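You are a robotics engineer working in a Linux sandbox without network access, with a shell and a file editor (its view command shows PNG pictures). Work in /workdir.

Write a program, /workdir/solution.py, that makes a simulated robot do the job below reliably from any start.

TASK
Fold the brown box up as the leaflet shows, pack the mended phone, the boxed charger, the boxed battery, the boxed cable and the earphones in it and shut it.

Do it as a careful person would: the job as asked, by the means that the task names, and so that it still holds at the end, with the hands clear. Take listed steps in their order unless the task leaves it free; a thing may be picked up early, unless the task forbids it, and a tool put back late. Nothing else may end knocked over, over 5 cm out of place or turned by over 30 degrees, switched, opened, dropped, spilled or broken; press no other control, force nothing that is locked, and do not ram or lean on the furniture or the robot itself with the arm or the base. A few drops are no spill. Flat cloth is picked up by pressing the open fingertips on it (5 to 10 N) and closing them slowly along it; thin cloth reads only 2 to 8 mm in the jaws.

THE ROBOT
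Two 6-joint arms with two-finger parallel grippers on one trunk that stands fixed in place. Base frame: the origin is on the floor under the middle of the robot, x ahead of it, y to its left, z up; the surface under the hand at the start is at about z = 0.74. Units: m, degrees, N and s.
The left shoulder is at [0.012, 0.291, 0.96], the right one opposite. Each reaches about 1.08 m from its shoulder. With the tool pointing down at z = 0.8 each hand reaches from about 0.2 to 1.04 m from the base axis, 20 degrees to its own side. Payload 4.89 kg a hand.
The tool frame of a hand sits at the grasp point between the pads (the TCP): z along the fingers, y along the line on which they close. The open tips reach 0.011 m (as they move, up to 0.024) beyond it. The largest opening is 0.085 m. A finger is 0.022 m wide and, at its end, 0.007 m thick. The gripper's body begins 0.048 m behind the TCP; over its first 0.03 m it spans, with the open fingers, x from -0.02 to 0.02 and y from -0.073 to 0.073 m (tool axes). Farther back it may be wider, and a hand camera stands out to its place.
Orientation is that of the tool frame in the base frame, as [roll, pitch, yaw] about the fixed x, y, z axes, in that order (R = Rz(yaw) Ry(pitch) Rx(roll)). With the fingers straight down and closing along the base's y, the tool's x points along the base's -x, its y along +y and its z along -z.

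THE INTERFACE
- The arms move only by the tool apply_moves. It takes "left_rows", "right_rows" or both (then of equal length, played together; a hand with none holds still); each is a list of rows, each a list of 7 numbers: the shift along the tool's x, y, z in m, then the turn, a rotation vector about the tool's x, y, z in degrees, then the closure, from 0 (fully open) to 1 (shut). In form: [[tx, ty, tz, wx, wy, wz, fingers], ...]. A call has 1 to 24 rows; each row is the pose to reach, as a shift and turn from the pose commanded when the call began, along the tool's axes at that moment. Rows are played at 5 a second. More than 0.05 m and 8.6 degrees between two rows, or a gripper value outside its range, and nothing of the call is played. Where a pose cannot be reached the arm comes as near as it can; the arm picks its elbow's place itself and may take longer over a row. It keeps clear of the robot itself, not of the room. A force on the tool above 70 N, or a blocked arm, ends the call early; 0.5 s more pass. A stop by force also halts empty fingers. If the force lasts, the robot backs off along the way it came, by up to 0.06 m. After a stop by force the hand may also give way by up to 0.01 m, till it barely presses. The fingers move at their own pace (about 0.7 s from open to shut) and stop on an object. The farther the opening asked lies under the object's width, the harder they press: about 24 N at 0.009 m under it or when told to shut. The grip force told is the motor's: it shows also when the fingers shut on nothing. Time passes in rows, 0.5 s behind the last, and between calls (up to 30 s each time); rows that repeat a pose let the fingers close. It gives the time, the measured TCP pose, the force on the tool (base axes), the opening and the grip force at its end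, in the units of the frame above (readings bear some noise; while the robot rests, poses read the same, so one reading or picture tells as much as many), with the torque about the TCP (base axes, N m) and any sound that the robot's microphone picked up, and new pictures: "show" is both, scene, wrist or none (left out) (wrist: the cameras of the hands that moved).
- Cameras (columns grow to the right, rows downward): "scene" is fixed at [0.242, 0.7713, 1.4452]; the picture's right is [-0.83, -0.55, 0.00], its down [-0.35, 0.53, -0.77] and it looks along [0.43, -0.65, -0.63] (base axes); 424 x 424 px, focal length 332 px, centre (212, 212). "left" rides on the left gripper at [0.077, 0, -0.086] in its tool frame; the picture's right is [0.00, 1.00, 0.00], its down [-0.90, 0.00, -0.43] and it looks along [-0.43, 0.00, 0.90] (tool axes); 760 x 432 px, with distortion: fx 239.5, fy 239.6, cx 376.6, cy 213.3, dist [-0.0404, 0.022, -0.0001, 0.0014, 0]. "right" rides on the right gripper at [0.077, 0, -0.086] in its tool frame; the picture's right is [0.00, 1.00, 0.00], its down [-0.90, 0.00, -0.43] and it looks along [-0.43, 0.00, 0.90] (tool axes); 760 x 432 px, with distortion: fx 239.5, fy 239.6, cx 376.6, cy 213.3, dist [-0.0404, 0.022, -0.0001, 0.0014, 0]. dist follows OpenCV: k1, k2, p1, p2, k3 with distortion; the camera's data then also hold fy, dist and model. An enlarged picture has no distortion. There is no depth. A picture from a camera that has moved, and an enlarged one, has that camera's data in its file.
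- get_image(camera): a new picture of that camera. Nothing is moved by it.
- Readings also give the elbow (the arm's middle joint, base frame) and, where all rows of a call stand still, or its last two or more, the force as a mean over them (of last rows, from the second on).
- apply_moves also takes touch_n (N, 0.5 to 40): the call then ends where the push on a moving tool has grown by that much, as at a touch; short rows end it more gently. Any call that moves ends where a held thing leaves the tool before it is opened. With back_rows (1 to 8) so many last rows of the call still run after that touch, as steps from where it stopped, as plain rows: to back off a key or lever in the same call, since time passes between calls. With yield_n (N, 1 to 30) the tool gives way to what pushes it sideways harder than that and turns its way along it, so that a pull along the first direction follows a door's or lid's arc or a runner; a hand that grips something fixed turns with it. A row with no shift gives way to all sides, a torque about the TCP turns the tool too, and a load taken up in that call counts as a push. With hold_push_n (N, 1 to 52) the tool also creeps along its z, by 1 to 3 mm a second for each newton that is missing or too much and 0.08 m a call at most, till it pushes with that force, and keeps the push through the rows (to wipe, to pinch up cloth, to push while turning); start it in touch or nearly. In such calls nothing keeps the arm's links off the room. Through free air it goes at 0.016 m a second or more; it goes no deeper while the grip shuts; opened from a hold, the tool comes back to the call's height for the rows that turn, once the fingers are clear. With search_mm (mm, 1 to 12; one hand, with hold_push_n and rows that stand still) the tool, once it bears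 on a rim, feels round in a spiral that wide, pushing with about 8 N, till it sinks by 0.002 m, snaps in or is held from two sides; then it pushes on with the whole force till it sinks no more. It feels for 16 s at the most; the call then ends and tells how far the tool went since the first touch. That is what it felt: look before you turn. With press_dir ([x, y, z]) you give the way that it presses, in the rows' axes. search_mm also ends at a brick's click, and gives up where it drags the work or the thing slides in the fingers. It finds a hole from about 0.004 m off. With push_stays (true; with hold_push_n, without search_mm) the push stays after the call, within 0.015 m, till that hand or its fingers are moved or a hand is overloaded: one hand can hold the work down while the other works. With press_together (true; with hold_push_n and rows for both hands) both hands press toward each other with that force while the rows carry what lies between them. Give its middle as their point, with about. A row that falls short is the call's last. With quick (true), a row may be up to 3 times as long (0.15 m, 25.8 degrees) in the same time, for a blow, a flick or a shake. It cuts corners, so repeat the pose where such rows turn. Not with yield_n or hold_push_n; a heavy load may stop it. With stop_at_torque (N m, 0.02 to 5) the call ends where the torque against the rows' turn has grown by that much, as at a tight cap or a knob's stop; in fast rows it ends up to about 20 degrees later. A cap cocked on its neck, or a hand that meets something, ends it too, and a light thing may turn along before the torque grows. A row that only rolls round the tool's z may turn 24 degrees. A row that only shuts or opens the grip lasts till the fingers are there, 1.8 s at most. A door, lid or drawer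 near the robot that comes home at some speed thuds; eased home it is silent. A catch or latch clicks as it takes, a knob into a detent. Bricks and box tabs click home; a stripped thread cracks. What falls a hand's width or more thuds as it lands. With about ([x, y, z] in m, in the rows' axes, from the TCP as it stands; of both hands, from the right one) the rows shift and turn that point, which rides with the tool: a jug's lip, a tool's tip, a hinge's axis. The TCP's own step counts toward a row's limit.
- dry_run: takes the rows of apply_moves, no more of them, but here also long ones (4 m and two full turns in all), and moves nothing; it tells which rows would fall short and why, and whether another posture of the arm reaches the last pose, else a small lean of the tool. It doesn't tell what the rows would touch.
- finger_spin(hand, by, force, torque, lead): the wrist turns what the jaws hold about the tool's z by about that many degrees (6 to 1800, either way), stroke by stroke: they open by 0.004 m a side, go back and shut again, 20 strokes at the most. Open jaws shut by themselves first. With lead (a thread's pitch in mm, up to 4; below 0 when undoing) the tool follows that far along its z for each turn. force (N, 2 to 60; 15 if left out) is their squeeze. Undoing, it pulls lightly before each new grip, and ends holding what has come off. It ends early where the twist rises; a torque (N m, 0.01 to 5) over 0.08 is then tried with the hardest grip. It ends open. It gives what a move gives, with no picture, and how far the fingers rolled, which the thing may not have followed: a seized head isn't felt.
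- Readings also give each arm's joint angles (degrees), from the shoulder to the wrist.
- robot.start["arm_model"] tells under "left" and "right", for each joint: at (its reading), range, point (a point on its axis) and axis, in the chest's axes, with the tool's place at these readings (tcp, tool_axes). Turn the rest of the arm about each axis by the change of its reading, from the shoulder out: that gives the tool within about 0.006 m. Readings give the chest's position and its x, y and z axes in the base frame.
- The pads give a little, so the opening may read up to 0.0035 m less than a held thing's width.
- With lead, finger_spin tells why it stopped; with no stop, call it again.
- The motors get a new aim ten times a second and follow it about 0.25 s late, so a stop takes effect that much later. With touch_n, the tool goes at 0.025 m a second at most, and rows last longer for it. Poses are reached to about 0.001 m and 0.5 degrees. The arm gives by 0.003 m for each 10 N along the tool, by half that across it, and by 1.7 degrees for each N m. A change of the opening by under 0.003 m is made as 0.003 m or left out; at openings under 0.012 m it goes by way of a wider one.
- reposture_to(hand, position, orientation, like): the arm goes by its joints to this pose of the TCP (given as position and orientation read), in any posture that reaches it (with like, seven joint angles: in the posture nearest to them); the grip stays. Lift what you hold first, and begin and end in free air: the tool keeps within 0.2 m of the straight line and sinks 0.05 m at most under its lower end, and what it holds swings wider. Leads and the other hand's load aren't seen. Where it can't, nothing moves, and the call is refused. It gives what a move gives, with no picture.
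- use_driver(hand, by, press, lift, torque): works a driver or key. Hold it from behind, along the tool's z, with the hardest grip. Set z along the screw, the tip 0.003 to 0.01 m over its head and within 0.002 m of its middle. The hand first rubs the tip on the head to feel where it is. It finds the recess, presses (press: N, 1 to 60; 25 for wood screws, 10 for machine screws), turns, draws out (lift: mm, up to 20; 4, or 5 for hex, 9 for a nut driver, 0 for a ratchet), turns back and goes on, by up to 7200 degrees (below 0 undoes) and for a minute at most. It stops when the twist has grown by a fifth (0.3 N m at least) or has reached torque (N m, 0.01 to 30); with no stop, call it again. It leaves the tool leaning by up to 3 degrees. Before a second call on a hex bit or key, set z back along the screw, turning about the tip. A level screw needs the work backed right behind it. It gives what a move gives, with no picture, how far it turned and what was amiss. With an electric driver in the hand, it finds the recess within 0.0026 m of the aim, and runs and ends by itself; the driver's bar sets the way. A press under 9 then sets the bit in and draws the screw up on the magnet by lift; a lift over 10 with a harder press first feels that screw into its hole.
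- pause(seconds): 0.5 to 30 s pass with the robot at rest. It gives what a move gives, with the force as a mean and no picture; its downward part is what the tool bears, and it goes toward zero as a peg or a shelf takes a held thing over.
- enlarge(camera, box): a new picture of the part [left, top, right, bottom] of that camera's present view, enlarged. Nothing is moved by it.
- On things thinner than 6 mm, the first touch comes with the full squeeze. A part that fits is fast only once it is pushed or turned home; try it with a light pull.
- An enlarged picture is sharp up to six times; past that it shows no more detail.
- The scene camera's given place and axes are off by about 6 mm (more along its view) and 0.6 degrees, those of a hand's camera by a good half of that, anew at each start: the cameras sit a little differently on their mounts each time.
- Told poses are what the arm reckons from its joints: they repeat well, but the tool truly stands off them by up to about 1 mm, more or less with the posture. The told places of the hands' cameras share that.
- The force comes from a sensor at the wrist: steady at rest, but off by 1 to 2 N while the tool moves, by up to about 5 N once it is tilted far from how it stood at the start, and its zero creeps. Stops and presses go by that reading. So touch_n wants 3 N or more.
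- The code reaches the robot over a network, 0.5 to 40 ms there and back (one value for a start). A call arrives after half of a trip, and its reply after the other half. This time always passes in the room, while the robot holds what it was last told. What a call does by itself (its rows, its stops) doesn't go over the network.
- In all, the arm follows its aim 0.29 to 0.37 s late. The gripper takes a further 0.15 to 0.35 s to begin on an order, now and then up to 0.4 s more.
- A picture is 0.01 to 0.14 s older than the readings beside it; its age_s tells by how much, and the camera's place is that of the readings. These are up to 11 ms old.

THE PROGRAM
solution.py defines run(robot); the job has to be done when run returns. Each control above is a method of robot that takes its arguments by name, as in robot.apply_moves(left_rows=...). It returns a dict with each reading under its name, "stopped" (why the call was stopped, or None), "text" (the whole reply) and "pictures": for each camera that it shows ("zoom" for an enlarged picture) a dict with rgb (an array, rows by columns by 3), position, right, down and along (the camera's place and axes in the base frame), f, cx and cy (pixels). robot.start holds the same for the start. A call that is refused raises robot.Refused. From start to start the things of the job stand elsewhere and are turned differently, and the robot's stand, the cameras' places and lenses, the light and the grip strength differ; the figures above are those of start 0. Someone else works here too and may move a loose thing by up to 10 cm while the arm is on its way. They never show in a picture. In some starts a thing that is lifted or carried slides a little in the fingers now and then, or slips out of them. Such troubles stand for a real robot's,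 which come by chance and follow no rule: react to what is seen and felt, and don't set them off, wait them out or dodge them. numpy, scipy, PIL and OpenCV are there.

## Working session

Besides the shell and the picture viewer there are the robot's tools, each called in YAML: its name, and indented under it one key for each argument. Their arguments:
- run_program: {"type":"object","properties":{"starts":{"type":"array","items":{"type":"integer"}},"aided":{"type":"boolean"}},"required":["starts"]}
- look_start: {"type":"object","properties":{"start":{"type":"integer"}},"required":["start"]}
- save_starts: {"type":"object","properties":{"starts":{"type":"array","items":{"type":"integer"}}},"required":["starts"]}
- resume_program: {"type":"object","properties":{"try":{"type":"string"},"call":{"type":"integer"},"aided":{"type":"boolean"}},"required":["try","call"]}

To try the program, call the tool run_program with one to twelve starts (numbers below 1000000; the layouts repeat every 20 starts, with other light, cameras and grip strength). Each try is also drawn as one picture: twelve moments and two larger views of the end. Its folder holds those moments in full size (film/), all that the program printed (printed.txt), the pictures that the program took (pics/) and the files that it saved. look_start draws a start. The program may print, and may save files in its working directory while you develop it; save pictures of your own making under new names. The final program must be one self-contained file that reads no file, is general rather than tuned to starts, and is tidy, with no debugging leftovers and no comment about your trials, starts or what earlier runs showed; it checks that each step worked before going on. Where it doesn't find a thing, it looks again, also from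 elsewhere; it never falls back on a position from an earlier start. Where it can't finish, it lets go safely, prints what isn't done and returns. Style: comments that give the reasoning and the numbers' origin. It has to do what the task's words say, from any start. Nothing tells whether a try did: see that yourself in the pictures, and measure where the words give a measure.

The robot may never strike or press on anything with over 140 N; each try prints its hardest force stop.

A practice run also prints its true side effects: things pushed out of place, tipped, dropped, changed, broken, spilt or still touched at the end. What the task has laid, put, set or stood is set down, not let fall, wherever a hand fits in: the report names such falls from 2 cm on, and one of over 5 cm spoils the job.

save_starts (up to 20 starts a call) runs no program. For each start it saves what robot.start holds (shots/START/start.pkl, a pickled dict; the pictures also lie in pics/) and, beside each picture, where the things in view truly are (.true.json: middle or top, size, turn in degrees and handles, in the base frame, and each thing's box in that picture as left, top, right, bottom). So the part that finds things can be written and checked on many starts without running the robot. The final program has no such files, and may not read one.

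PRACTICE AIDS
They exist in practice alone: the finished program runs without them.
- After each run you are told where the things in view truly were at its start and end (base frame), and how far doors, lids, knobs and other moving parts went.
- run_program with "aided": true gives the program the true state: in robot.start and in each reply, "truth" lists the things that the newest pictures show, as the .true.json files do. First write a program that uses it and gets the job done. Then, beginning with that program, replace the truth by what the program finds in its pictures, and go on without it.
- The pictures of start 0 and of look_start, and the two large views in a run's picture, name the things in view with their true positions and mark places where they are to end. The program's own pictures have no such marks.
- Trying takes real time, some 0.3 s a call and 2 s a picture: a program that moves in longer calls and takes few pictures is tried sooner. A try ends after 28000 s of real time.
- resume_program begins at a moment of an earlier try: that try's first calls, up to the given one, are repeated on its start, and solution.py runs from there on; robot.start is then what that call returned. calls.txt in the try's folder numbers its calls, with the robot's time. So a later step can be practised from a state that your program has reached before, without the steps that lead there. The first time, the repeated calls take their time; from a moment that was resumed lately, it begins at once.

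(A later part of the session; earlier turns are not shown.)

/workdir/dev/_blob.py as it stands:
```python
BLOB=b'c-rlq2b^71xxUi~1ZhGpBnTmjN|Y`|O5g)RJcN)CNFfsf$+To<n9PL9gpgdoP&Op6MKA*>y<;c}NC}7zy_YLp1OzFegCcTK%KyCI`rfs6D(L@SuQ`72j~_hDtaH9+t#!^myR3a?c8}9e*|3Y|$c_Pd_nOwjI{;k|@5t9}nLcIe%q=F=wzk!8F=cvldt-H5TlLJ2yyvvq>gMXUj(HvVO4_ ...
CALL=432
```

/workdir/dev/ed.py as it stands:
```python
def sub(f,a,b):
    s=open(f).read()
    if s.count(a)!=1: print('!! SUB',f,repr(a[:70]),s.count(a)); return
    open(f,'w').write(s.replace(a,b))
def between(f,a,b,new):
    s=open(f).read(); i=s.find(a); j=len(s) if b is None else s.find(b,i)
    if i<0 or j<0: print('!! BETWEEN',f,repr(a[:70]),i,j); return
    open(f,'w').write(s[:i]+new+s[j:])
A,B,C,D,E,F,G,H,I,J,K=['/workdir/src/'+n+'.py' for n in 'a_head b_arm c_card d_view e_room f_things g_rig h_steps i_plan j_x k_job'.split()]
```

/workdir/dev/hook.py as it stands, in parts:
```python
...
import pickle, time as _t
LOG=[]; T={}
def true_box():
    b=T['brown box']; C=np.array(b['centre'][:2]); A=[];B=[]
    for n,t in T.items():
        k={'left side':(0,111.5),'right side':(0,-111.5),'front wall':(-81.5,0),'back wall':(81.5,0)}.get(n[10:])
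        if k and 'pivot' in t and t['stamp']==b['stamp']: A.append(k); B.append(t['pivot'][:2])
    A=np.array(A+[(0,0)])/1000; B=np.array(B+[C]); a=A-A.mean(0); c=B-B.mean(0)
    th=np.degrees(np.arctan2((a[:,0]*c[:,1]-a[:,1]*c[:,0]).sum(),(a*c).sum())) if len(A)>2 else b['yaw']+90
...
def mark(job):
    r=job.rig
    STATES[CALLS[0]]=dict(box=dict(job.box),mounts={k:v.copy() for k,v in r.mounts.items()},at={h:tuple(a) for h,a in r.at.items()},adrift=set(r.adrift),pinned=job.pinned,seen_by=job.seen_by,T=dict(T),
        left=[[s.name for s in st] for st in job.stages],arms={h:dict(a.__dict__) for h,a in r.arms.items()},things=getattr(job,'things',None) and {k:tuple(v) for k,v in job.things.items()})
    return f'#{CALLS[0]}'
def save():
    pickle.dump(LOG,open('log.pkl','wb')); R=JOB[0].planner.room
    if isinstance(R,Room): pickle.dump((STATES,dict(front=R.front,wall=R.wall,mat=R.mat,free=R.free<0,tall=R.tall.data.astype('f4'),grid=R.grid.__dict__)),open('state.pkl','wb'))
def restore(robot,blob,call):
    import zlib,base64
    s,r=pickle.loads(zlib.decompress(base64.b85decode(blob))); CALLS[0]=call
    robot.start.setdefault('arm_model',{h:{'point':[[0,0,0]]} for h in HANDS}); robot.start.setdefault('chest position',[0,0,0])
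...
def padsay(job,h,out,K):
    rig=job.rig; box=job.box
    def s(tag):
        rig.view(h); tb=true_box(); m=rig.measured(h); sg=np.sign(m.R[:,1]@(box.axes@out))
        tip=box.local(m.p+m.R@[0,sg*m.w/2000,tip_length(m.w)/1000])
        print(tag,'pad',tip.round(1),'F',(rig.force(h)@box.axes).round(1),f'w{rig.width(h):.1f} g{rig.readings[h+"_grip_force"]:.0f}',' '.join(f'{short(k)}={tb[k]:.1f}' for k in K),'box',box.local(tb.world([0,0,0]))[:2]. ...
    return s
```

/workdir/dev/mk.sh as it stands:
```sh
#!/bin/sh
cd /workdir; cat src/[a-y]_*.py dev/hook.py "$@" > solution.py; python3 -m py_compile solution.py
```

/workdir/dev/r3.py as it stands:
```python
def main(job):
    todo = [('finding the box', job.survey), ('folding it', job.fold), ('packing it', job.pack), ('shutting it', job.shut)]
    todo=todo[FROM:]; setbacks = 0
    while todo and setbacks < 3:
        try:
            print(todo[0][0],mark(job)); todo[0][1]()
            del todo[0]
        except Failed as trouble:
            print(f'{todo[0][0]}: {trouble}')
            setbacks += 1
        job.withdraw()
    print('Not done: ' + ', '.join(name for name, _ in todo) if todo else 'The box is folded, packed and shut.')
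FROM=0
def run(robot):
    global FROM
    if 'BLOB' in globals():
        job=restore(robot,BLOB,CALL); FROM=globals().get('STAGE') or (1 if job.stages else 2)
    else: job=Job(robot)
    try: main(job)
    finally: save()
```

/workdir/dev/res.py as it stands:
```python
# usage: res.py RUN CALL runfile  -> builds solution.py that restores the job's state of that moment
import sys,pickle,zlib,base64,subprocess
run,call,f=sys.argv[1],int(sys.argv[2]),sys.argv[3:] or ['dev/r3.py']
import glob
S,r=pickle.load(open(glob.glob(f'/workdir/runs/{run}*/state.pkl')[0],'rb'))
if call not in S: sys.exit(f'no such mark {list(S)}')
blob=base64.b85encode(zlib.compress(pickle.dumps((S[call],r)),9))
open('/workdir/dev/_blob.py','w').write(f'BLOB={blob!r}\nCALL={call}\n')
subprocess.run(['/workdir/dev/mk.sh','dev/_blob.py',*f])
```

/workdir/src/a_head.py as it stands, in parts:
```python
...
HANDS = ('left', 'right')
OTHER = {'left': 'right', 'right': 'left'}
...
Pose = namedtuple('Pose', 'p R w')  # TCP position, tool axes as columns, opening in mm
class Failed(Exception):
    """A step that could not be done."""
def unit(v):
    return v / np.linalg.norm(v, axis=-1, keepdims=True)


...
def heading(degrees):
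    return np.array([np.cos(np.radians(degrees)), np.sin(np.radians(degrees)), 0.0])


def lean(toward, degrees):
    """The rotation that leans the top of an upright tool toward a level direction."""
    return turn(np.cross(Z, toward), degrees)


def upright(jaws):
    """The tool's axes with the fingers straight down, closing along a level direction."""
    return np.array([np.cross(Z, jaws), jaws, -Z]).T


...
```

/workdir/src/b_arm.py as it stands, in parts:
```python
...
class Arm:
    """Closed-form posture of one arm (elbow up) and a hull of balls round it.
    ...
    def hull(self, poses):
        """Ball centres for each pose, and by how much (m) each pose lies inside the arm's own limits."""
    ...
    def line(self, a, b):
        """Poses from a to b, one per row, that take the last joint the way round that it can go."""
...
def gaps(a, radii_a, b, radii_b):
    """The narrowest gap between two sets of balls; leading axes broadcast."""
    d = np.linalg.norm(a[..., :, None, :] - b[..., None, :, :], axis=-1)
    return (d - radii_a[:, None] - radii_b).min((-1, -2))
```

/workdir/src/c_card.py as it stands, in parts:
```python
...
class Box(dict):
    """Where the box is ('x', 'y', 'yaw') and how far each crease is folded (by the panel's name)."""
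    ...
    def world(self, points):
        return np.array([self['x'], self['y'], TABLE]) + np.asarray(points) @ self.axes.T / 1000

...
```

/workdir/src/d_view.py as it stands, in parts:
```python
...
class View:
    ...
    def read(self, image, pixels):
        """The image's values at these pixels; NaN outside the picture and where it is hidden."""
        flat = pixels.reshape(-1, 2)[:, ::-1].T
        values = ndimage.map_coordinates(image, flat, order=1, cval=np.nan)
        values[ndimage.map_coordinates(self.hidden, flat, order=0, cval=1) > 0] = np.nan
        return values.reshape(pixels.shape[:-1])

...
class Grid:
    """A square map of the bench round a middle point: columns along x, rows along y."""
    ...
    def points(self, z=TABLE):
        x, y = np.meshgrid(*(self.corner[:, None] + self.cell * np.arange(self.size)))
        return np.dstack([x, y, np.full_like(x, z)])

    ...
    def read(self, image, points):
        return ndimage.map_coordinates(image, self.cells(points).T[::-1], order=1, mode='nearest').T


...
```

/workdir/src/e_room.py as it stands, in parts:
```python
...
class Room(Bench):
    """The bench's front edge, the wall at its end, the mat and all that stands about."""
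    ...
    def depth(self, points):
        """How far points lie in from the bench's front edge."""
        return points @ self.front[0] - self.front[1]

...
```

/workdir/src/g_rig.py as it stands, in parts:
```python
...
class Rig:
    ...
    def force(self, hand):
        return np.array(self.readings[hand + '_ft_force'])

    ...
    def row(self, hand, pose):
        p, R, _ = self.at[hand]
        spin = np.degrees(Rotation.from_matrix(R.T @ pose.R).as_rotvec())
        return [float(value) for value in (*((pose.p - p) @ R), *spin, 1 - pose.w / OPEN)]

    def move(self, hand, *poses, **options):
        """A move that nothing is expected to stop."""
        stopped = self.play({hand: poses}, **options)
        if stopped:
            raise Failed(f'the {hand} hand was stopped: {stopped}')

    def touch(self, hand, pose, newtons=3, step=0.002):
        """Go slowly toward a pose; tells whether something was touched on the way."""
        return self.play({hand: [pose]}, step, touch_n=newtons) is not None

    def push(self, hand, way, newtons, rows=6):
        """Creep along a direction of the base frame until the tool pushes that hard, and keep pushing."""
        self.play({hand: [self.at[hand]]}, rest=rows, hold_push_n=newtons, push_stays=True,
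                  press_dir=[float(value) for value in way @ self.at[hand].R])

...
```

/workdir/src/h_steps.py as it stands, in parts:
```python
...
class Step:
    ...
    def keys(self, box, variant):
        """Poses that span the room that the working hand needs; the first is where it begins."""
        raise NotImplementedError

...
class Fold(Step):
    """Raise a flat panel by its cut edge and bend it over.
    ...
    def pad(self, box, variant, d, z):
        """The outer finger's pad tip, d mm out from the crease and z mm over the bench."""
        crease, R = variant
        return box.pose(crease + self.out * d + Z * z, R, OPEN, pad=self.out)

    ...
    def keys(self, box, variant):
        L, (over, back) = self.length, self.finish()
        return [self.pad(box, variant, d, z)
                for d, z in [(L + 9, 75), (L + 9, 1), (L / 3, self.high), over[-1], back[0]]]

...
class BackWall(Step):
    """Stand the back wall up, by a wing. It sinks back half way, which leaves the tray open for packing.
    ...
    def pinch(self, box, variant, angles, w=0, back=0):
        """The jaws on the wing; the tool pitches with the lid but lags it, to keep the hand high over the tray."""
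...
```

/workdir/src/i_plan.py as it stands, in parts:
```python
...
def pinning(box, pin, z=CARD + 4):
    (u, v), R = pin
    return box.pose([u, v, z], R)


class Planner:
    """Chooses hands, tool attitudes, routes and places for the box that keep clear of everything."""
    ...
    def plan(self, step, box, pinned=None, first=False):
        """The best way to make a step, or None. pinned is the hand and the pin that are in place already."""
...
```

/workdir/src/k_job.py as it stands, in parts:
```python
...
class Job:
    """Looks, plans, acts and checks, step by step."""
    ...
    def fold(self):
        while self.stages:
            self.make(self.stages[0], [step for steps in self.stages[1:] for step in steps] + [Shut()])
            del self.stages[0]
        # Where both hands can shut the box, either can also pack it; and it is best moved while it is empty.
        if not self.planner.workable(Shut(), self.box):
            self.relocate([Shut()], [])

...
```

View /workdir/pics/t.png

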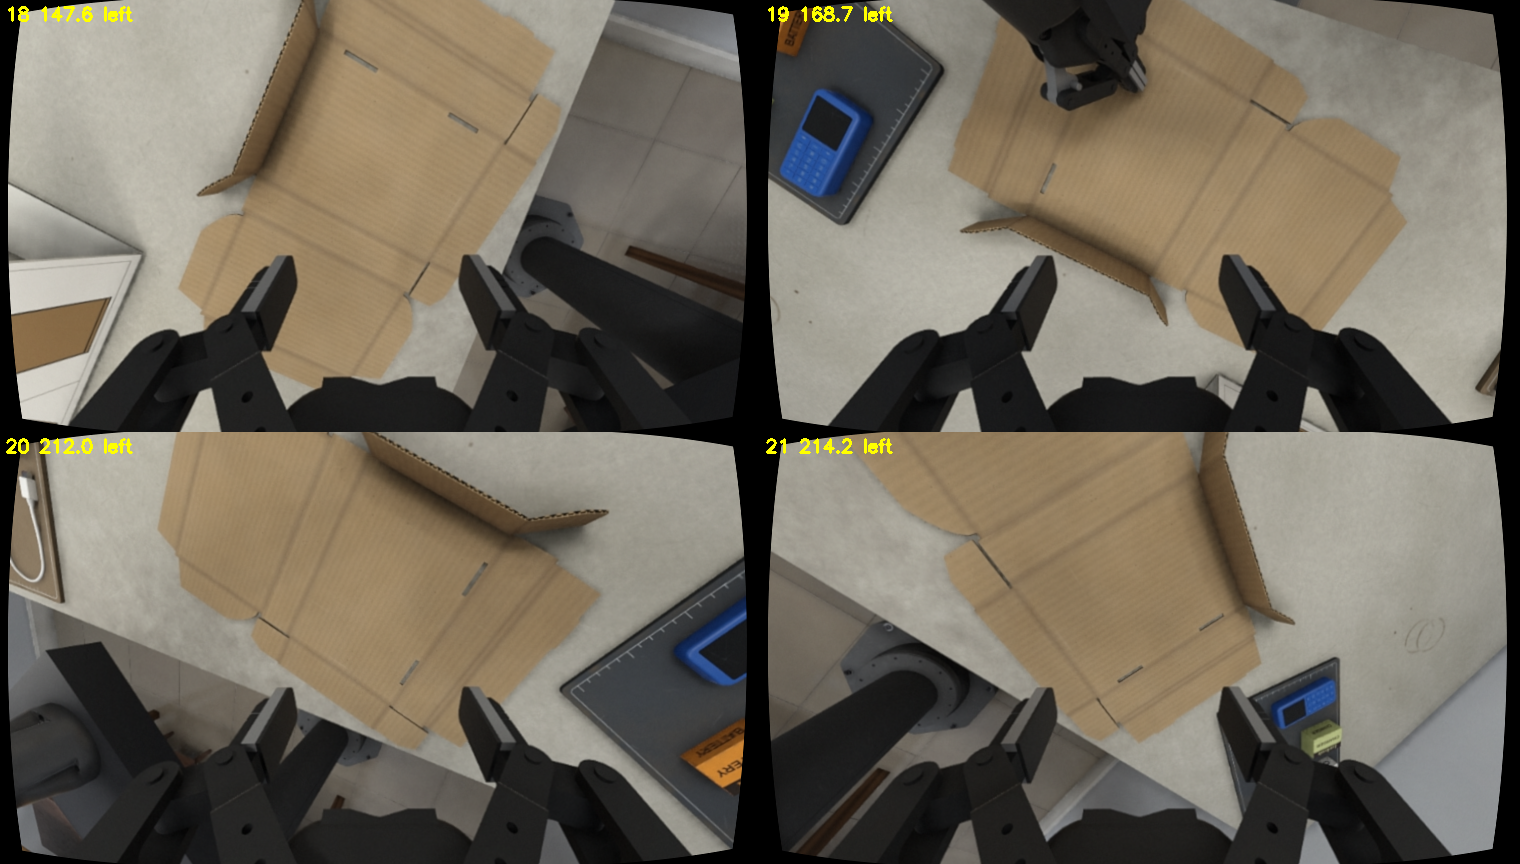

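```bash
cd /workdir; python3 - <<'E'
exec(open('dev/ed.py').read())
f='dev/hook.py'
sub(f,"things=getattr(job,'things',None) and {k:tuple(v) for k,v in job.things.items()})","things={k:tuple(v) for k,v in job.things.items()})")
sub(f,"LOG=[]; T={}\n","""LOG=[]; T={}
import builtins as _b
TRACE=[]; QUIET=True
def print(*a):
    TRACE.append(' '.join(map(str,a)))
    if not QUIET: _b.print(*a)
""")
sub(f,"def save():\n","def save():\n    open('trace.txt','w').write('\\n'.join(TRACE)+'\\n')\n    if QUIET and TRACE: _b.print(TRACE[-1])\n")
E
cat > dev/s4.py <<'E'
def lift(self, job, hand, variant):
    rig, box, L = job.rig, job.box, self.length
    out = box.axes @ self.out
    s=padsay(job,hand,self.out,[self.panel])
    print('depth',job.planner.room.depth(box.world(variant[0]+self.out*L)), variant[0], variant[1].round(2))
    rig.move(hand, self.pad(box, variant, L + 6, 12)); s('above')
    if not rig.touch(hand, self.pad(box, variant, L + 6, -6)):
        raise Failed(f'found no bench beside the {self.panel}')
    s('touch')
    free = rig.force(hand)
    for rows in (11, 5, 5):
        rig.push(hand, -out, self.preload, rows); s('push')
        if (rig.force(hand) - free) @ out > 0.75 * self.preload:
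            break
    start, radius = rig.at[hand], self.lever - 0.35 * self.preload
    arc = [start._replace(p=start.p + (Z * (radius * np.sin(a) + 1.5 * (1 - np.cos(a)))
                                       - out * (radius * (1 - np.cos(a)) + 1.5 * np.sin(a))) / 1000)
           for a in np.radians(np.linspace(0, 48, 21)[1:])]
    for k in range(0,20,2): rig.move(hand, *arc[k:k+2]); s(f'arc{k}')
    rig.move(hand, self.pad(box, variant, L + 9, 0.7 * self.lever), step=0.008, rest=1); s('off')
    raise SystemExit
Fold.lift=lift
def run(robot):
    job=restore(robot,BLOB,CALL)
    try: job.fold()
    except SystemExit: pass
    finally: save()
E
python3 dev/res.py 069_start1 64 dev/s4.py
```

```text
(no output)
```

resume_program:
  try: "069_start1"
  call: 64
  aided: true

```text
start 1: the program ran to its end; ended at 194 s after 36 calls; force stops 0; side effects: parcel is still touched; picture: runs/070_start1/film.png
truly, at the start (base frame, m): brown box middle [0.647, 0.351, 0.741], turned 31.0 degrees; mended phone middle [0.913, 0.196, 0.754], turned -158.0 degrees; brown box inside top [0.647, 0.352, 0.743], turned 31.0 degrees; boxed charger middle [0.966, 0.119, 0.758], turned -165.0 degrees; boxed battery middle [0.867, 0.085, 0.754], turned -156.0 degrees; boxed cable middle [0.995, 0.034, 0.755], turned -159.0 degrees; earphones middle [0.896, 0.0, 0.755], turned -167.0 degrees; brown box left side middle [0.532, 0.283, 0.741], turned to 0.0 degrees (shut 90.0, open 0.0); brown box left back ear middle [0.48, 0.372, 0.741], turned to 0.0 degrees (shut 90.0, open 0.0); brown box back wall middle [0.595, 0.441, 0.741], turned to -0.0 degrees (shut 90.0, open 0.0); brown box left front ear middle [0.586, 0.191, 0.741], turned to -0.0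 degrees (shut 90.0, open 0.0); brown box left lid wing middle [0.436, 0.466, 0.741], turned to 0.0 degrees (shut 90.0, open 0.0); brown box front wall middle [0.7, 0.261, 0.741], turned to -0.0 degrees (shut 90.0, open 0.0); brown box lid middle [0.544, 0.526, 0.741], turned to 0.0 degrees (shut 90.0, open 0.0); brown box wall top middle [0.714, 0.239, 0.741], turned to -0.0 degrees (shut 90.0, open 0.0); brown box inner wall middle [0.726, 0.217, 0.741], turned to -0.0 degrees (shut 90.0, open 0.0)
truly, at the end (base frame, m): brown box middle [0.654, 0.37, 0.741], turned 29.0 degrees; mended phone middle [0.913, 0.196, 0.754], turned -158.0 degrees; brown box inside top [0.654, 0.372, 0.743], turned 29.0 degrees; boxed charger middle [0.966, 0.119, 0.758], turned -165.0 degrees; boxed battery middle [0.867, 0.085, 0.754], turned -156.0 degrees; boxed cable middle [0.995, 0.034, 0.755], turned -159.0 degrees; earphones middle [0.896, 0.0, 0.755], turned -167.0 degrees; brown box left side middle [0.537, 0.305, 0.741], turned to 0.0 degrees (shut 90.0, open 0.0); brown box left back ear middle [0.487, 0.395, 0.742], turned to 0.0 degrees (shut 90.0, open 0.0); brown box left front ear middle [0.59, 0.211, 0.742], turned to 0.0 degrees (shut 90.0, open 0.0); brown box front wall middle [0.706, 0.279, 0.742], turned to 0.0 degrees (shut 90.0, open 0.0); brown box wall top middle [0.718, 0.257, 0.742], turned to -0.0 degrees (shut 90.0, open 0.0); brown box inner wall middle [0.731, 0.235, 0.742], turned to -0.0 degrees (shut 90.0, open 0.0); brown box back wall middle [0.603, 0.461, 0.741], turned to 0.0 degrees (shut 90.0, open 0.0); brown box left lid wing middle [0.445, 0.489, 0.742], turned to 0.0 degrees (shut 90.0, open 0.0); brown box right side middle [0.753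, 0.425, 0.764], turned to 87.0 degrees (shut 90.0, open 0.0)
truly, parts that move: brown box left side turns from 90 (shut) to 0 (open) degrees: 0 at the start, 0 to 10.4 on the way, 0 at the end; brown box left back ear turns from 90 (shut) to 0 (open) degrees: 0 at the start, 0 to 0 on the way, 0 at the end; brown box back wall turns from 90 (shut) to 0 (open) degrees: -0 at the start, -0 to -0 on the way, 0 at the end; brown box left front ear turns from 90 (shut) to 0 (open) degrees: -0 at the start, -0 to -0 on the way, 0 at the end; brown box left lid wing turns from 90 (shut) to 0 (open) degrees: 0 at the start, 0 to 0 on the way, 0 at the end; brown box front wall turns from 90 (shut) to 0 (open) degrees: -0 at the start, -0 to -0 on the way, 0 at the end; brown box lid turns from 90 (shut) to 0 (open) degrees: 0 at the start, 0 to 0 on the way, 0 at the end; brown box wall top turns from 90 (shut) to 0 (open) degrees: -0 at the start, -0 to -0 on the way, -0 at the end
off pad [ 34.8 164.   32.2] F [ 0.3 -0.7 -0.1] w85.1 g0 ls=0.0 box [-5.8 -4.2] -2.6
```

```bash
cd /workdir; cat runs/070_start1/trace.txt
```

```text
148 #64 left side by left score 25 pin (-35, 70) 25
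depth 0.04138866743847247 [ 35.  111.5   0. ] [[ 1.    0.    0.  ]
 [ 0.   -1.   -0.05]
 [ 0.    0.05 -1.  ]]
above pad [ 34.6 162.9  14. ] F [ 0.6 -0.4  0.4] w85.1 g0 ls=0.0 box [-2.6  0.6] -0.6
touch pad [ 35.1 162.5   1.8] F [ 0.1 -0.1 -0.1] w85.1 g0 ls=0.0 box [-2.4  0.5] -0.6
push pad [ 36.  151.2   1.9] F [ 3.6 11.1  1.1] w85.8 g0 ls=0.0 box [-4.9 -3.1] -1.8
arc0 pad [ 36.1 150.9   4.3] F [ 2.8 10.4 -0.7] w85.8 g0 ls=3.2 box [-5.3 -3.4] -1.9
arc2 pad [ 36.3 150.1   7.1] F [ 5.3 10.6 -1.5] w85.8 g0 ls=6.8 box [-5.7 -3.6] -2.2
arc4 pad [ 36.5 148.9  10.2] F [ 2.8 10.5 -1.8] w85.8 g0 ls=10.4 box [-5.7 -4.1] -2.5
arc6 pad [ 34.4 144.   15. ] F [0.5 0.  0. ] w85.1 g0 ls=0.0 box [-5.9 -4.4] -2.6
arc8 pad [ 34.  143.3  17.9] F [ 0.7  0.  -0.2] w85.1 g0 ls=0.0 box [-5.9 -4.4] -2.6
arc10 pad [ 34.6 141.9  20.9] F [ 0.3  0.4 -0.3] w85.1 g0 ls=0.0 box [-5.9 -4.4] -2.6
arc12 pad [ 34.5 139.9  24.4] F [ 0.4  0.2 -0.3] w85.1 g0 ls=0.0 box [-5.9 -4.4] -2.6
arc14 pad [ 34.8 137.6  27.2] F [ 0.3  0.1 -0.3] w85.1 g0 ls=0.0 box [-5.9 -4.4] -2.6
arc16 pad [ 34.6 135.4  29.9] F [ 0.2 -0.1 -0.4] w85.1 g0 ls=0.0 box [-5.9 -4.4] -2.6
arc18 pad [ 33.7 132.6  31.8] F [ 0.6  0.4 -0.3] w85.1 g0 ls=0.0 box [-5.8 -4.2] -2.6
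off pad [ 34.8 164.   32.2] F [ 0.3 -0.7 -0.1] w85.1 g0 ls=0.0 box [-5.8 -4.2] -2.6
```

```bash
cd /workdir; for s in 4 10 16; do echo == $s; grep -v "^   spot\|^   w \|heard" runs/069_start$s/printed.txt | cut -c1-170 | head -90; done
```

```text
== 4
finding the box #0
59 survey front [1. 0.] 0.336 wall -0.680 tall 1560 err=[-0.5, 0.5],0.3 
folding it #31
59 #31 left side by left score 30 pin (-35, -70) 25
   shift -3.08825927989979
   held 14.120906486483081
111   after l err=[-0.7, 1.0],-0.6 ls=89/88 lfe=-37/-38 lbe=-40/-38
111 #52 right side by right score 27 pin (35, 40) 25
   shift -2.514092180555203
   held 16.208022704821214
169   after r err=[0.0, 0.2],0.1 rs=89/88 rfe=-38/-38 rbe=-38/-38
169 #75 left ears by left score 30 pin (-35, -70) 25
   TEXT left hand out of reach, approached as far as the arm can: row 14 (row 14: the arm would meet the other arm; short by 0.013 m and 4.0 degrees)
   TEXT left hand out of reach, approached as far as the arm can: row 1 (row 1: the arm would meet the other arm; short by 0.019 m and 6.0 degrees)
260   after l err=[-0.6, 1.5],-0.2 ls=89/89 lfe=84/85 lbe=86/86
260 #104 right ears by right score 22 pin (0, 40) 25
337   after r err=[-0.2, 0.6],0.2 rs=89/89 rfe=89/86 rbe=85/84
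337 #130 front wall by right score 36 pin (0, 40) 25
   shift -5.890631640510995
   stop 370.7 stopped in row 12 (right hand): the force on the tool passed its limit
front wall: the right hand was stopped: stopped in row 12 (right hand): the force on the tool passed its limit at 76 N (the readings are from after the stop); the command
383   after r err=[-0.3, 1.1],0.3 fw=45/45 wt=7/16 iw=14/4
383 #148 inner wall by left score 30 pin (35, -40) 25
   stop 417.4 stopped in row 1 (left hand): the held thing left the tool; the comman
447   after l err=[-1.3, 0.8],-0.1 fw=89/89 wt=88/86 iw=90/93
447 #176 right wing by right score 29 pin (160, 70) 25
   shift -0.5053304695860926
   held 5.883026432033091
516   after r err=[-1.2, -0.5],0.4 rw=56/58
550 relocated [-40.   3.] 10 cpu 1 err=[-1.9, 1.8],-0.3 
550 #211 left wing by left score 20 pin (160, -70) 25
   shift -2.67015680307719
   held 5.470831746635972
610   after l err=[-1.8, 1.4],0.1 lw=58/59
610 #233 flap by right score 9 pin (160, 70) 25
flap: the flap did not come up
678   after r err=[-1.6, -0.5],0.2 f=2/-0
678 #257 flap by right score 15 pin (160, 70) 25
flap: the flap did not come up
739   after r err=[-1.9, -0.4],0.2 f=2/-0
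739 #280 flap by right score 21 pin (160, 70) 25
flap: the flap did not come up
801   after r err=[-1.2, -0.2],0.2 f=2/-0
801 #303 flap by right score 24 pin (160, 70) 25
flap: the flap did not come up
867   after r err=[-1.7, -0.3],0.2 f=2/-0
867 #328 flap by right score 25 pin (160, 70) 25
   shift -1.9369324195980597
   held 3.4117444218463957
941   after r err=[-1.5, -0.7],0.3 f=100/100
941 #351 back wall by right score 30 pin (-35, 40) 25
1008   after r err=[-0.2, 1.0],0.3 bw=42/44 l=8/5
   TEXT left hand out of reach, approached as far as the arm can: row 4 (row 4: the arm would meet the other arm; short by 0.013 m and 0.0 degrees)
1035 relocated [-3.  1.] 9 cpu 0 err=[-1.4, 1.0],-0.0 
packing it #388
1041 #390 mended phone right (1, 1, 0, 4) 20 t0 (46, 38, 90) score 30
1069 #406 boxed charger right (0, 1, 0, 4) 20 t0 (-18, 0, 90) score 27
1102 #423 boxed battery right (1, 1, 0, np.int64(6)) 20 t0 (-18, -65, 90) score 30
1131 #439 boxed cable right (1, 1, 0, 4) 20 t0 (-18, 65, 90) score 29
1160 #455 earphones right (1, 1, 0, np.int64(9)) 20 t0 (48, -44, 90) score 20
shutting it #474
1206   after l err=[-1.8, 1.3],-0.2 bw=42/44 l=8/5 lw=59/59 rw=52/58
1246   after l err=[-1.0, 1.3],-0.1 bw=91/90 l=64/64 f=92/100 lw=97/88 rw=88/98
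1268   after l err=[-1.0, 1.9],-0.4 bw=91/90 l=88/92 f=92/100 lw=90/88 rw=90/98
The box is folded, packed and shut.
Traceback (most recent call last):
  File "solution.py", line 2251, in run
    finally: save()
             ~~~~^^
  File "solution.py", line 2182, in save
    if isinstance(R,Room): pickle.dump((STATES,dict(front=R.front,wall=R.wall,mat=R.mat,free=R.free<0,tall=R.tall.data.astype('f4'),grid=R.grid.__dict__)),open('state.pkl
                           ~~~~~~~~~~~^^^^^^^^^^^^^^^^^^^^^^^^^^^^^^^^^^^^^^^^^^^^^^^^^^^^^^^^^^^^^^^^^^^^^^^^^^^^^^^^^^^^^^^^^^^^^^^^^^^^^^^^^^^^^^^^^^^^^^^^^^^^^^^^^^^^
_pickle.PicklingError: Can't pickle <class '<run_path>.Thing'>: import of module '<run_path>' failed
== 10
finding the box #0
59 survey front [1.   0.01] 0.384 wall -0.646 tall 2913 err=[1.9, 0.7],0.8 
folding it #31
59 #31 right side by left score 30 pin (-35, 70) 25
   shift -0.46874972720907976
   held 10.981347822558032
114   after l err=[-1.2, 1.3],0.4 rs=88/87 rfe=-34/-35 rbe=-37/-35
114 #52 left side by left score 28 pin (35, -40) 25
   shift -6.0707482426451485
   held 15.106621064950296
178   after l err=[-1.1, 0.6],0.1 ls=87/88 lfe=-37/0 lbe=-39/-37
178 #76 left ears by left score 36 pin (35, -40) 25
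236   after l err=[-0.8, 1.1],0.4 ls=89/88 lfe=81/84 lbe=84/85
236 #94 right ears by left score 10 pin (-35, 40) 25
314   after l err=[-0.9, 1.4],0.4 rs=89/87 rfe=82/84 rbe=91/87
314 #121 front wall by right score 25 pin (35, -40) 25
   shift -1.3988336447899719
   held 5.315072906367325
381   after r err=[1.8, 1.6],0.5 fw=45/51 wt=46/40 iw=5/3
381 #145 inner wall by right score 34 pin (35, -40) 25
   stop 397.8 stopped in row 5 (right hand): the held thing left the tool; the comma
   stop 411.0 stopped in row 4 (right hand): the held thing left the tool; the comma
   TEXT right hand out of reach, approached as far as the arm can: row 11 (row 11: the arm would meet the other arm; short by 0.005 m and 2.0 degrees)
432   after r err=[3.3, 0.6],0.3 fw=88/89 wt=89/90 iw=111/90 lfe=90/84
432 #171 left wing by left score 30 pin (160, -70) 25
left wing: there is no free way for the left hand
folding it: the right hand was stopped: the arm fell short of its pose
folding it #175
447 #175 left wing by left score 30 pin (160, -70) 25
   shift -4.185574370668869
   held 5.190375708944392
501   after l err=[-1.4, 0.9],-0.1 iw=111/90 lfe=90/84 lw=57/58
501 #196 flap by left score 34 pin (160, -70) 25
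   shift -2.2772322864363255
   held 4.2296571965113205
544   after l err=[-1.9, 1.0],0.3 iw=111/90 f=103/101 lfe=90/84
576 relocated [-22.   1.] 10 cpu 4 err=[-1.4, 2.0],0.0 iw=111/90 lfe=90/84
576 #222 right wing by left score 16 pin (160, 70) 25
   shift 1.423365477236836
   held 4.710626285325551
634   after l err=[-1.7, 1.0],-0.0 iw=111/90 rw=57/59
634 #244 back wall by right score 28 pin (-35, -70) 25
   TEXT right hand out of reach, approached as far as the arm can: row 8 (row 8: the arm would meet the other arm; short by 0.014 m and 4.0 degrees)
back wall: the right hand was stopped: the arm fell short of its pose
672   after r err=[2.2, -0.1],0.4 iw=111/90 bw=2/0 l=-4/-0
672 #259 back wall by right score 28 pin (-35, -70) 25
   TEXT right hand out of reach, approached as far as the arm can: row 8 (row 8: the arm would meet the other arm; short by 0.017 m and 5.0 degrees)
back wall: the right hand was stopped: the arm fell short of its pose
706   after r err=[1.8, -0.1],0.4 iw=111/90 bw=2/0 l=-3/-0
706 #273 back wall by right score 28 pin (-35, -70) 25
   TEXT right hand out of reach, approached as far as the arm can: row 8 (row 8: the arm would meet the other arm; short by 0.017 m and 5.0 degrees)
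back wall: the right hand was stopped: the arm fell short of its pose
740   after r err=[1.8, -0.2],0.5 iw=111/90 bw=2/0 l=-4/-0
740 #287 back wall by right score 28 pin (-35, -70) 25
   TEXT right hand out of reach, approached as far as the arm can: row 8 (row 8: the arm would meet the other arm; short by 0.017 m and 5.0 degrees)
back wall: the right hand was stopped: the arm fell short of its pose
773   after r err=[1.6, 0.1],0.5 iw=111/90 bw=2/0 l=-4/-0
773 #301 back wall by right score 28 pin (-35, -70) 25
   TEXT right hand out of reach, approached as far as the arm can: row 8 (row 8: the arm would meet the other arm; short by 0.016 m and 4.0 degrees)
back wall: the right hand was stopped: the arm fell short of its pose
808   after r err=[1.9, 0.2],0.4 iw=111/90 bw=2/0 l=-4/-0
folding it: the back wall would not fold
folding it #316
812 #316 back wall by right score 28 pin (-35, -70) 25
   TEXT right hand out of reach, approached as far as the arm can: row 8 (row 8: the arm would meet the other arm; short by 0.018 m and 5.0 degrees)
back wall: the right hand was stopped: the arm fell short of its pose
842   after r err=[1.8, 0.2],0.4 iw=111/90 bw=2/0 l=-4/-0
842 #329 back wall by right score 28 pin (-35, -70) 25
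   TEXT right hand out of reach, approached as far as the arm can: row 8 (row 8: the arm would meet the other arm; short by 0.016 m and 4.0 degrees)
back wall: the right hand was stopped: the arm fell short of its pose
877   after r err=[2.0, -0.1],0.4 iw=111/90 bw=2/0 l=-4/-0
877 #343 back wall by right score 28 pin (-35, -70) 25
   TEXT right hand out of reach, approached as far as the arm can: row 8 (row 8: the arm would meet the other arm; short by 0.017 m and 5.0 degrees)
back wall: the right hand was stopped: the arm fell short of its pose
911   after r err=[1.8, -0.3],0.4 iw=111/90 bw=2/0 l=-4/-0
911 #357 back wall by right score 28 pin (-35, -70) 25
   TEXT right hand out of reach, approached as far as the arm can: row 8 (row 8: the arm would meet the other arm; short by 0.016 m and 4.0 degrees)
back wall: the right hand was stopped: the arm fell short of its pose
946   after r err=[2.3, 0.0],0.6 iw=111/90 bw=2/0 l=-4/-0
946 #371 back wall by right score 28 pin (-35, -70) 25
   TEXT right hand out of reach, approached as far as the arm can: row 8 (row 8: the arm would meet the other arm; short by 0.017 m and 5.0 degrees)
back wall: the right hand was stopped: the arm fell short of its pose
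980   after r err=[2.3, 0.3],0.4 iw=111/90 bw=2/0 l=-4/-0
folding it: the back wall would not fold
Not done: folding it, packing it, shutting it
== 16
finding the box #0
58 survey front [1. 0.] 0.488 wall -0.589 tall 2378 err=[1.6, -0.4],-0.4 
folding it #31
58 #31 left side by left score 30 pin (35, -70) 25
   shift -3.286662705583774
   held 14.996999699939986
115   after l err=[2.5, 0.9],0.1 ls=88/88 lfe=-37/-0 lbe=-40/-38
115 #52 right side by right score 27 pin (35, 40) 25
   shift -3.7136942313522976
   held 13.516656391282572
181   after r err=[1.5, -1.4],-0.4 rs=88/88 rfe=-39/-38 rbe=-36/-38
181 #75 right ears by right score 36 pin (35, 40) 25
242   after r err=[1.3, -1.3],-0.3 rs=90/89 rfe=84/86 rbe=86/85
242 #94 left ears by left score 30 pin (-35, -70) 25
338   after l err=[2.3, -0.1],0.2 ls=88/88 lfe=89/88 lbe=87/-38
338 #122 front wall by right score 28 pin (35, 40) 25
   shift -5.266349535212377
   held 4.234383071948026
407   after r err=[1.5, -1.7],-0.2 fw=48/51 wt=44/42 iw=5/4
407 #147 inner wall by right score 36 pin (35, 40) 25
   stop 425.0 stopped in row 5 (right hand): the held thing left the tool; the comma
452   after r err=[2.5, -1.2],-0.4 fw=87/89 wt=106/90 iw=91/89
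452 #170 left wing by left score 19 pin (160, -70) 25
   shift -0.4842985424022811
   held 5.6824290580701495
518   after l err=[2.0, -0.3],0.2 wt=106/90 lw=54/58
518 #194 right wing by right score 5 pin (160, 70) 25
   shift -1.892731630728124
   held 6.08687111741328
583   after r err=[1.4, -0.5],-0.1 wt=106/90 rw=56/59
620 relocated [-80.  60.] 10 cpu 5 err=[1.6, -0.5],0.2 wt=106/90
620 #229 flap by left score 10 pin (160, -70) 25
   shift -4.012205621092545
   held 4.1
691   after l err=[2.1, -0.8],0.1 wt=106/90 f=103/102
691 #252 back wall by right score 30 pin (-35, 40) 25
755   after r err=[1.7, 0.2],-0.3 wt=106/90 bw=36/38 l=16/0
packing it #279
769 #281 mended phone right (1, 1, 0, 4) 20 t5 (46, 38, 90) score 23
797 #297 boxed charger right (1, 1, 0, 4) 20 t0 (-18, 65, 90) score 31
828 #313 boxed battery right (1, 1, 0, 4) 20 t0 (-18, -65, 90) score 31
857 #329 boxed cable right (1, 1, 0, 4) 20 t0 (-18, 0, 90) score 31
887 #345 earphones right (1, 1, 0, np.int64(9)) 20 t0 (48, -44, 90) score 18
shutting it #365
935   after l err=[2.8, -0.3],-0.1 wt=106/90 bw=37/38 l=15/13 lw=57/58 rw=61/59
975   after l err=[3.8, -0.2],0.4 wt=106/90 bw=91/88 l=62/64 f=92/102 lw=88/87 rw=88/96
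1000   after l err=[3.4, -0.4],0.3 wt=106/90 bw=92/90 l=87/91 f=92/102 lw=90/88 rw=89/96
1019   after l err=[3.7, -0.2],0.3 wt=106/90 bw=92/90 l=87/91 f=92/102 lw=90/88 rw=89/96
1040   after l err=[3.2, -0.2],0.2 wt=106/90 bw=91/90 l=87/91 f=92/102 lw=90/88 rw=89/96
The box is folded, packed and shut.
Traceback (most recent call last):
  File "solution.py", line 2251, in run
    finally: save()
             ~~~~^^
  File "solution.py", line 2182, in save
    if isinstance(R,Room): pickle.dump((STATES,dict(front=R.front,wall=R.wall,mat=R.mat,free=R.free<0,tall=R.tall.data.astype('f4'),grid=R.grid.__dict__)),open('state.pkl
                           ~~~~~~~~~~~^^^^^^^^^^^^^^^^^^^^^^^^^^^^^^^^^^^^^^^^^^^^^^^^^^^^^^^^^^^^^^^^^^^^^^^^^^^^^^^^^^^^^^^^^^^^^^^^^^^^^^^^^^^^^^^^^^^^^^^^^^^^^^^^^^^^
_pickle.PicklingError: Can't pickle <class '<run_path>.Thing'>: import of module '<run_path>' failed
```

```bash
cd /workdir; sed -n 244,260p runs/069_start10/calls.txt | tr '\n' ';'; cat > dev/t30.py <<'E'
exec(open('/workdir/dev/core.py').read())
def load(run,call):
    S,r=pickle.load(open(glob.glob(f'/workdir/runs/{run}*/state.pkl')[0],'rb')); s=S[call]
    arms={h:Arm.__new__(Arm) for h in HANDS}
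    for h in HANDS: arms[h].__dict__.update(s['arms'][h])
    R=Room.__new__(Room); R.front,R.wall,R.mat=r['front'],r['wall'],r['mat']; R.tall=cKDTree(r['tall']); R.grid=Grid([0,0],1,1); R.grid.__dict__.update(r['grid'])
    R.spots=R.grid.points(); c=r['free']; R.free=(ndimage.distance_transform_edt(~c)-ndimage.distance_transform_edt(c))*R.grid.cell
    return Planner(arms,R),Box(s['box']),s
if __name__=='__main__':
    P,box,s=load('069_start10',259)
    st=BackWall(); plan=P.plan(st,box); print(plan)
    pin=P.arms[OTHER[plan.hand]].hull([pinning(box,plan.pin)])[0][0]
    def g(pose,tag):
        b=P.arms[plan.hand].hull([pose])[0][0]; d=np.linalg.norm(b[:,None]-pin[None],axis=-1)-Arm.RADII[:,None]-Arm.RADII[None]
        print(tag,round(d.min()*1000),np.unravel_index(d.argmin(),d.shape))
    for k in st.keys(box,plan.variant): g(k,'key')
    for a in np.linspace((2,3),(90,3),16): g(st.pinch(box,plan.variant,a),a)
E
python3 dev/t30.py
```

```text
244 633.5 s get_image;245 636.0 s apply_moves;246 640.1 s apply_moves;247 643.7 s apply_moves;248 647.8 s apply_moves;249 649.4 s apply_moves;250 652.6 s apply_moves;251 656.7 s apply_moves;252 656.8 s get_image;253 659.1 s apply_moves;254 661.1 s apply_moves;255 665.1 s apply_moves;256 669.2 s apply_moves;257 669.3 s get_image;258 671.5 s apply_moves;259 671.5 s get_image;260 675.4 s apply_moves;Plan(score=np.float64(0.027999999999999997), hand='right', variant=(1, 1), pin=((-35, -70), array([[-0.9063,  0.    , -0.4226],
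       [ 0.    ,  1.    ,  0.    ],
       [ 0.4226, -0.    , -0.9063]])))
key 44 (np.int64(17), np.int64(1))
key 105 (np.int64(17), np.int64(1))
key 65 (np.int64(22), np.int64(15))
key 114 (np.int64(28), np.int64(15))
key 112 (np.int64(28), np.int64(15))
key 95 (np.int64(28), np.int64(15))
[2. 3.] 111 (np.int64(17), np.int64(1))
[7.8667 3.    ] 101 (np.int64(22), np.int64(15))
[13.7333  3.    ] 90 (np.int64(22), np.int64(15))
[19.6  3. ] 81 (np.int64(22), np.int64(15))
[25.4667  3.    ] 74 (np.int64(22), np.int64(15))
[31.3333  3.    ] 68 (np.int64(22), np.int64(15))
[37.2  3. ] 65 (np.int64(22), np.int64(15))
[43.0667  3.    ] 65 (np.int64(22), np.int64(15))
[48.9333  3.    ] 67 (np.int64(22), np.int64(15))
[54.8  3. ] 71 (np.int64(22), np.int64(15))
[60.6667  3.    ] 78 (np.int64(22), np.int64(15))
[66.5333  3.    ] 87 (np.int64(22), np.int64(15))
[72.4  3. ] 95 (np.int64(24), np.int64(15))
[78.2667  3.    ] 103 (np.int64(24), np.int64(15))
[84.1333  3.    ] 109 (np.int64(28), np.int64(15))
[90.  3.] 114 (np.int64(28), np.int64(15))
```

```bash
cd /workdir; cat > dev/s5.py <<'E'
import time
def run(robot):
    job=Job(robot); rig=job.rig; rng=np.random.default_rng(1); out=[]
    def rnd(hand):
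        while True:
            p=np.array([rng.uniform(.35,.85),rng.uniform(-.35,.35),rng.uniform(.78,1.1)])
            R=lean(heading(rng.uniform(0,360)),rng.uniform(0,45))@upright(heading(rng.uniform(0,360)))
            q=Pose(p,R,rng.choice([0,85.]))
            b,m=rig.arms[hand].hull([q])
            if m[0]>0.02: return q,b[0]
    n=0
    while n<12:
        (a,ba),(b,bb)=rnd('left'),rnd('right')
        g=gaps(ba,Arm.RADII,bb,Arm.RADII)
        if not -0.01<g<0.07: continue
        n+=1; t=time.time()
        try: r=robot.dry_run(left_rows=[rig.row('left',a)],right_rows=[rig.row('right',b)]); _b.print(round(g*1000),r['text'][:400],round(time.time()-t,2), list(r) if n==1 else '')
        except robot.Refused as e: _b.print('refused',e)
E
dev/mk.sh dev/s5.py
```

```text
(no output)
```

run_program:
  starts: [0]
  aided: true

```text
start 0: the program ran to its end; ended at 0 s after 12 calls; force stops 0; side effects: none; picture: runs/071_start0/film.png
truly, at the start (base frame, m): brown box middle [0.643, 0.075, 0.741], turned -108.0 degrees; mended phone middle [0.765, -0.308, 0.754], turned 103.0 degrees; brown box inside top [0.645, 0.075, 0.743], turned -108.0 degrees; boxed charger middle [0.681, -0.349, 0.758], turned 96.0 degrees; boxed battery middle [0.662, -0.245, 0.754], turned 105.0 degrees; boxed cable middle [0.593, -0.365, 0.755], turned 102.0 degrees; earphones middle [0.574, -0.262, 0.755], turned 94.0 degrees; brown box front wall middle [0.544, 0.108, 0.741], turned to -0.0 degrees (shut 90.0, open 0.0); brown box wall top middle [0.52, 0.116, 0.741], turned to -0.0 degrees (shut 90.0, open 0.0); brown box inner wall middle [0.495, 0.124, 0.741], turned to -0.0 degrees (shut 90.0, open 0.0); brown box right front ear middle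 [0.5, -0.019, 0.741], turned to -0.0 degrees (shut 90.0, open 0.0); brown box left front ear middle [0.584, 0.236, 0.741], turned to -0.0 degrees (shut 90.0, open 0.0); brown box right side middle [0.601, -0.052, 0.741], turned to 0.0 degrees (shut 90.0, open 0.0); brown box left side middle [0.685, 0.203, 0.741], turned to 0.0 degrees (shut 90.0, open 0.0); brown box back wall middle [0.742, 0.043, 0.741], turned to -0.0 degrees (shut 90.0, open 0.0); brown box right back ear middle [0.7, -0.084, 0.741], turned to 0.0 degrees (shut 90.0, open 0.0)
truly, at the end (base frame, m): brown box middle [0.643, 0.075, 0.741], turned -108.0 degrees; mended phone middle [0.765, -0.308, 0.754], turned 103.0 degrees; brown box inside top [0.645, 0.075, 0.743], turned -108.0 degrees; boxed charger middle [0.681, -0.349, 0.758], turned 96.0 degrees; boxed battery middle [0.662, -0.245, 0.754], turned 105.0 degrees; boxed cable middle [0.593, -0.365, 0.755], turned 102.0 degrees; earphones middle [0.574, -0.262, 0.755], turned 94.0 degrees; brown box front wall middle [0.544, 0.108, 0.741], turned to -0.0 degrees (shut 90.0, open 0.0); brown box wall top middle [0.52, 0.116, 0.741], turned to -0.0 degrees (shut 90.0, open 0.0); brown box inner wall middle [0.495, 0.124, 0.741], turned to -0.0 degrees (shut 90.0, open 0.0); brown box right front ear middle [0.5, -0.019, 0.741], turned to -0.0 degrees (shut 90.0, open 0.0); brown box left front ear middle [0.584, 0.236, 0.741], turned to -0.0 degrees (shut 90.0, open 0.0); brown box right side middle [0.601, -0.052, 0.741], turned to 0.0 degrees (shut 90.0, open 0.0); brown box left side middle [0.685, 0.203, 0.741], turned to 0.0 degrees (shut 90.0, open 0.0); brown box back wall middle [0.742, 0.043, 0.741], turned to -0.0 degrees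 (shut 90.0, open 0.0); brown box right back ear middle [0.7, -0.084, 0.741], turned to 0.0 degrees (shut 90.0, open 0.0)
truly, parts that move: brown box front wall turns from 90 (shut) to 0 (open) degrees: -0 at the start, -0 to -0 on the way, -0 at the end; brown box wall top turns from 90 (shut) to 0 (open) degrees: -0 at the start, -0 to -0 on the way, -0 at the end; brown box inner wall turns from 90 (shut) to 0 (open) degrees: -0 at the start, -0 to -0 on the way, -0 at the end; brown box right front ear turns from 90 (shut) to 0 (open) degrees: -0 at the start, -0 to -0 on the way, -0 at the end; brown box left front ear turns from 90 (shut) to 0 (open) degrees: -0 at the start, -0 to -0 on the way, -0 at the end; brown box right side turns from 90 (shut) to 0 (open) degrees: 0 at the start, 0 to 0 on the way, 0 at the end; brown box left side turns from 90 (shut) to 0 (open) degrees: 0 at the start, 0 to 0 on the way, 0 at the end; brown box back wall turns from 90 (shut) to 0 (open) degrees: -0 at the start, -0 to -0 on the way, -0 at the end
60 every row is in reach 0.12 ['stopped', 'text', 'every row is in reach', 'truth', 'pictures']
-7 right hand would fall short: row 1 (row 1: the arm would meet the other arm; short by 0.075 m and 21.0 degrees; no clear posture reaches the last pose from here; it does with the tool turned by [2.0, -12.0, 8.0] degrees about the base axes) 0.11 
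6 right hand would fall short: row 1 (row 1: the arm would meet the other arm; short by 0.025 m and 5.0 degrees; another posture of the arm reaches the last pose) 0.1 
42 every row is in reach 0.07 
35 left hand would fall short: row 1 (row 1: the arm would meet the other arm; short by 0.067 m and 9.0 degrees; another posture of the arm reaches the last pose)
right hand would fall short: row 1 (row 1: the arm would meet the other arm; short by 0.07 m and 11.0 degrees; another posture of the arm reaches the last pose) 0.11 
45 every row is in reach 0.08 
15 every row is in reach 0.09 
24 every row is in reach 0.08 
31 left hand would fall short: row 1 (row 1: the arm would meet the other arm; short by 0.17 m and 19.0 degrees; another posture of the arm reaches the last pose)
right hand would fall short: row 1 (row 1: the arm would meet the other arm; short by 0.152 m and 32.0 degrees; another posture of the arm reaches the last pose) 0.15 
-10 right hand would fall short: row 1 (row 1: the arm would meet the other arm; short by 0.075 m and 8.0 degrees; no clear posture reaches the last pose from here; it does with the tool turned by [-5.0, -26.0, 14.0] degrees about the base axes) 0.11 
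0 left hand would fall short: row 1 (row 1: the arm would meet the other arm; short by 0.086 m and 71.0 degrees; another posture of the arm reaches the last pose)
right hand would fall short: row 1 (row 1: the arm would meet the other arm; short by 0.281 m and 4.0 degrees; no clear posture reaches the last pose from here) 0.18 
-9 every row is in reach 0.11
```

```bash
cd /workdir; cat > dev/s5.py <<'E'
import time,re
def run(robot):
    job=Job(robot); rig=job.rig; rng=np.random.default_rng(1); out=[]
    def rnd(hand):
        while True:
            p=np.array([rng.uniform(.35,.9),rng.uniform(-.35,.35),rng.choice([rng.uniform(.77,.85),rng.uniform(.77,1.1)])])
            R=lean(heading(rng.uniform(0,360)),rng.uniform(0,45))@upright(heading(rng.uniform(0,360)))
            q=Pose(p,R,rng.choice([0,85.]))
            b,m=rig.arms[hand].hull([q])
            if m[0]>0.02: return q,b[0]
    t0=time.time(); n=0
    while time.time()-t0<420 and len(out)<2500:
        P={h:rnd(h) for h in HANDS}
        g=gaps(P['left'][1],Arm.RADII,P['right'][1],Arm.RADII)
        if not 0.07<g<0.14: continue
        h=HANDS[rng.integers(2)]; o=OTHER[h]
        d=np.linalg.norm(P[h][1][:,None]-P[o][1][None],axis=-1)-Arm.RADII[:,None]-Arm.RADII[None]
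        i,j=np.unravel_index(d.argmin(),d.shape); way=unit(unit(P[o][1][j]-P[h][1][i])+0.3*rng.normal(size=3))
        pre={k:rig.arms[k].line(rig.at[k],P[k][0]) for k in HANDS}
        pre={k:[v[min(len(v)-1,int(len(v)*f))] for f in (1/3,2/3,1)] for k,v in pre.items()}
        poses=[P[h][0]._replace(p=P[h][0].p+way*(g-0.07+0.006*k)) for k in range(21)]
        if rig.arms[h].hull(poses)[1].min()<0.005: continue
        rows={h+'_rows':[rig.row(h,q) for q in pre[h]+poses],o+'_rows':[rig.row(o,q) for q in pre[o]+[P[o][0]]*21]}
        try: r=robot.dry_run(**rows)
        except robot.Refused as e: continue
        out.append((h,[tuple(q) for q in poses],tuple(P[o][0]),r['text']))
    pickle.dump(out,open('dry.pkl','wb')); _b.print(len(out))
E
dev/mk.sh dev/s5.py
```

```text
(no output)
```

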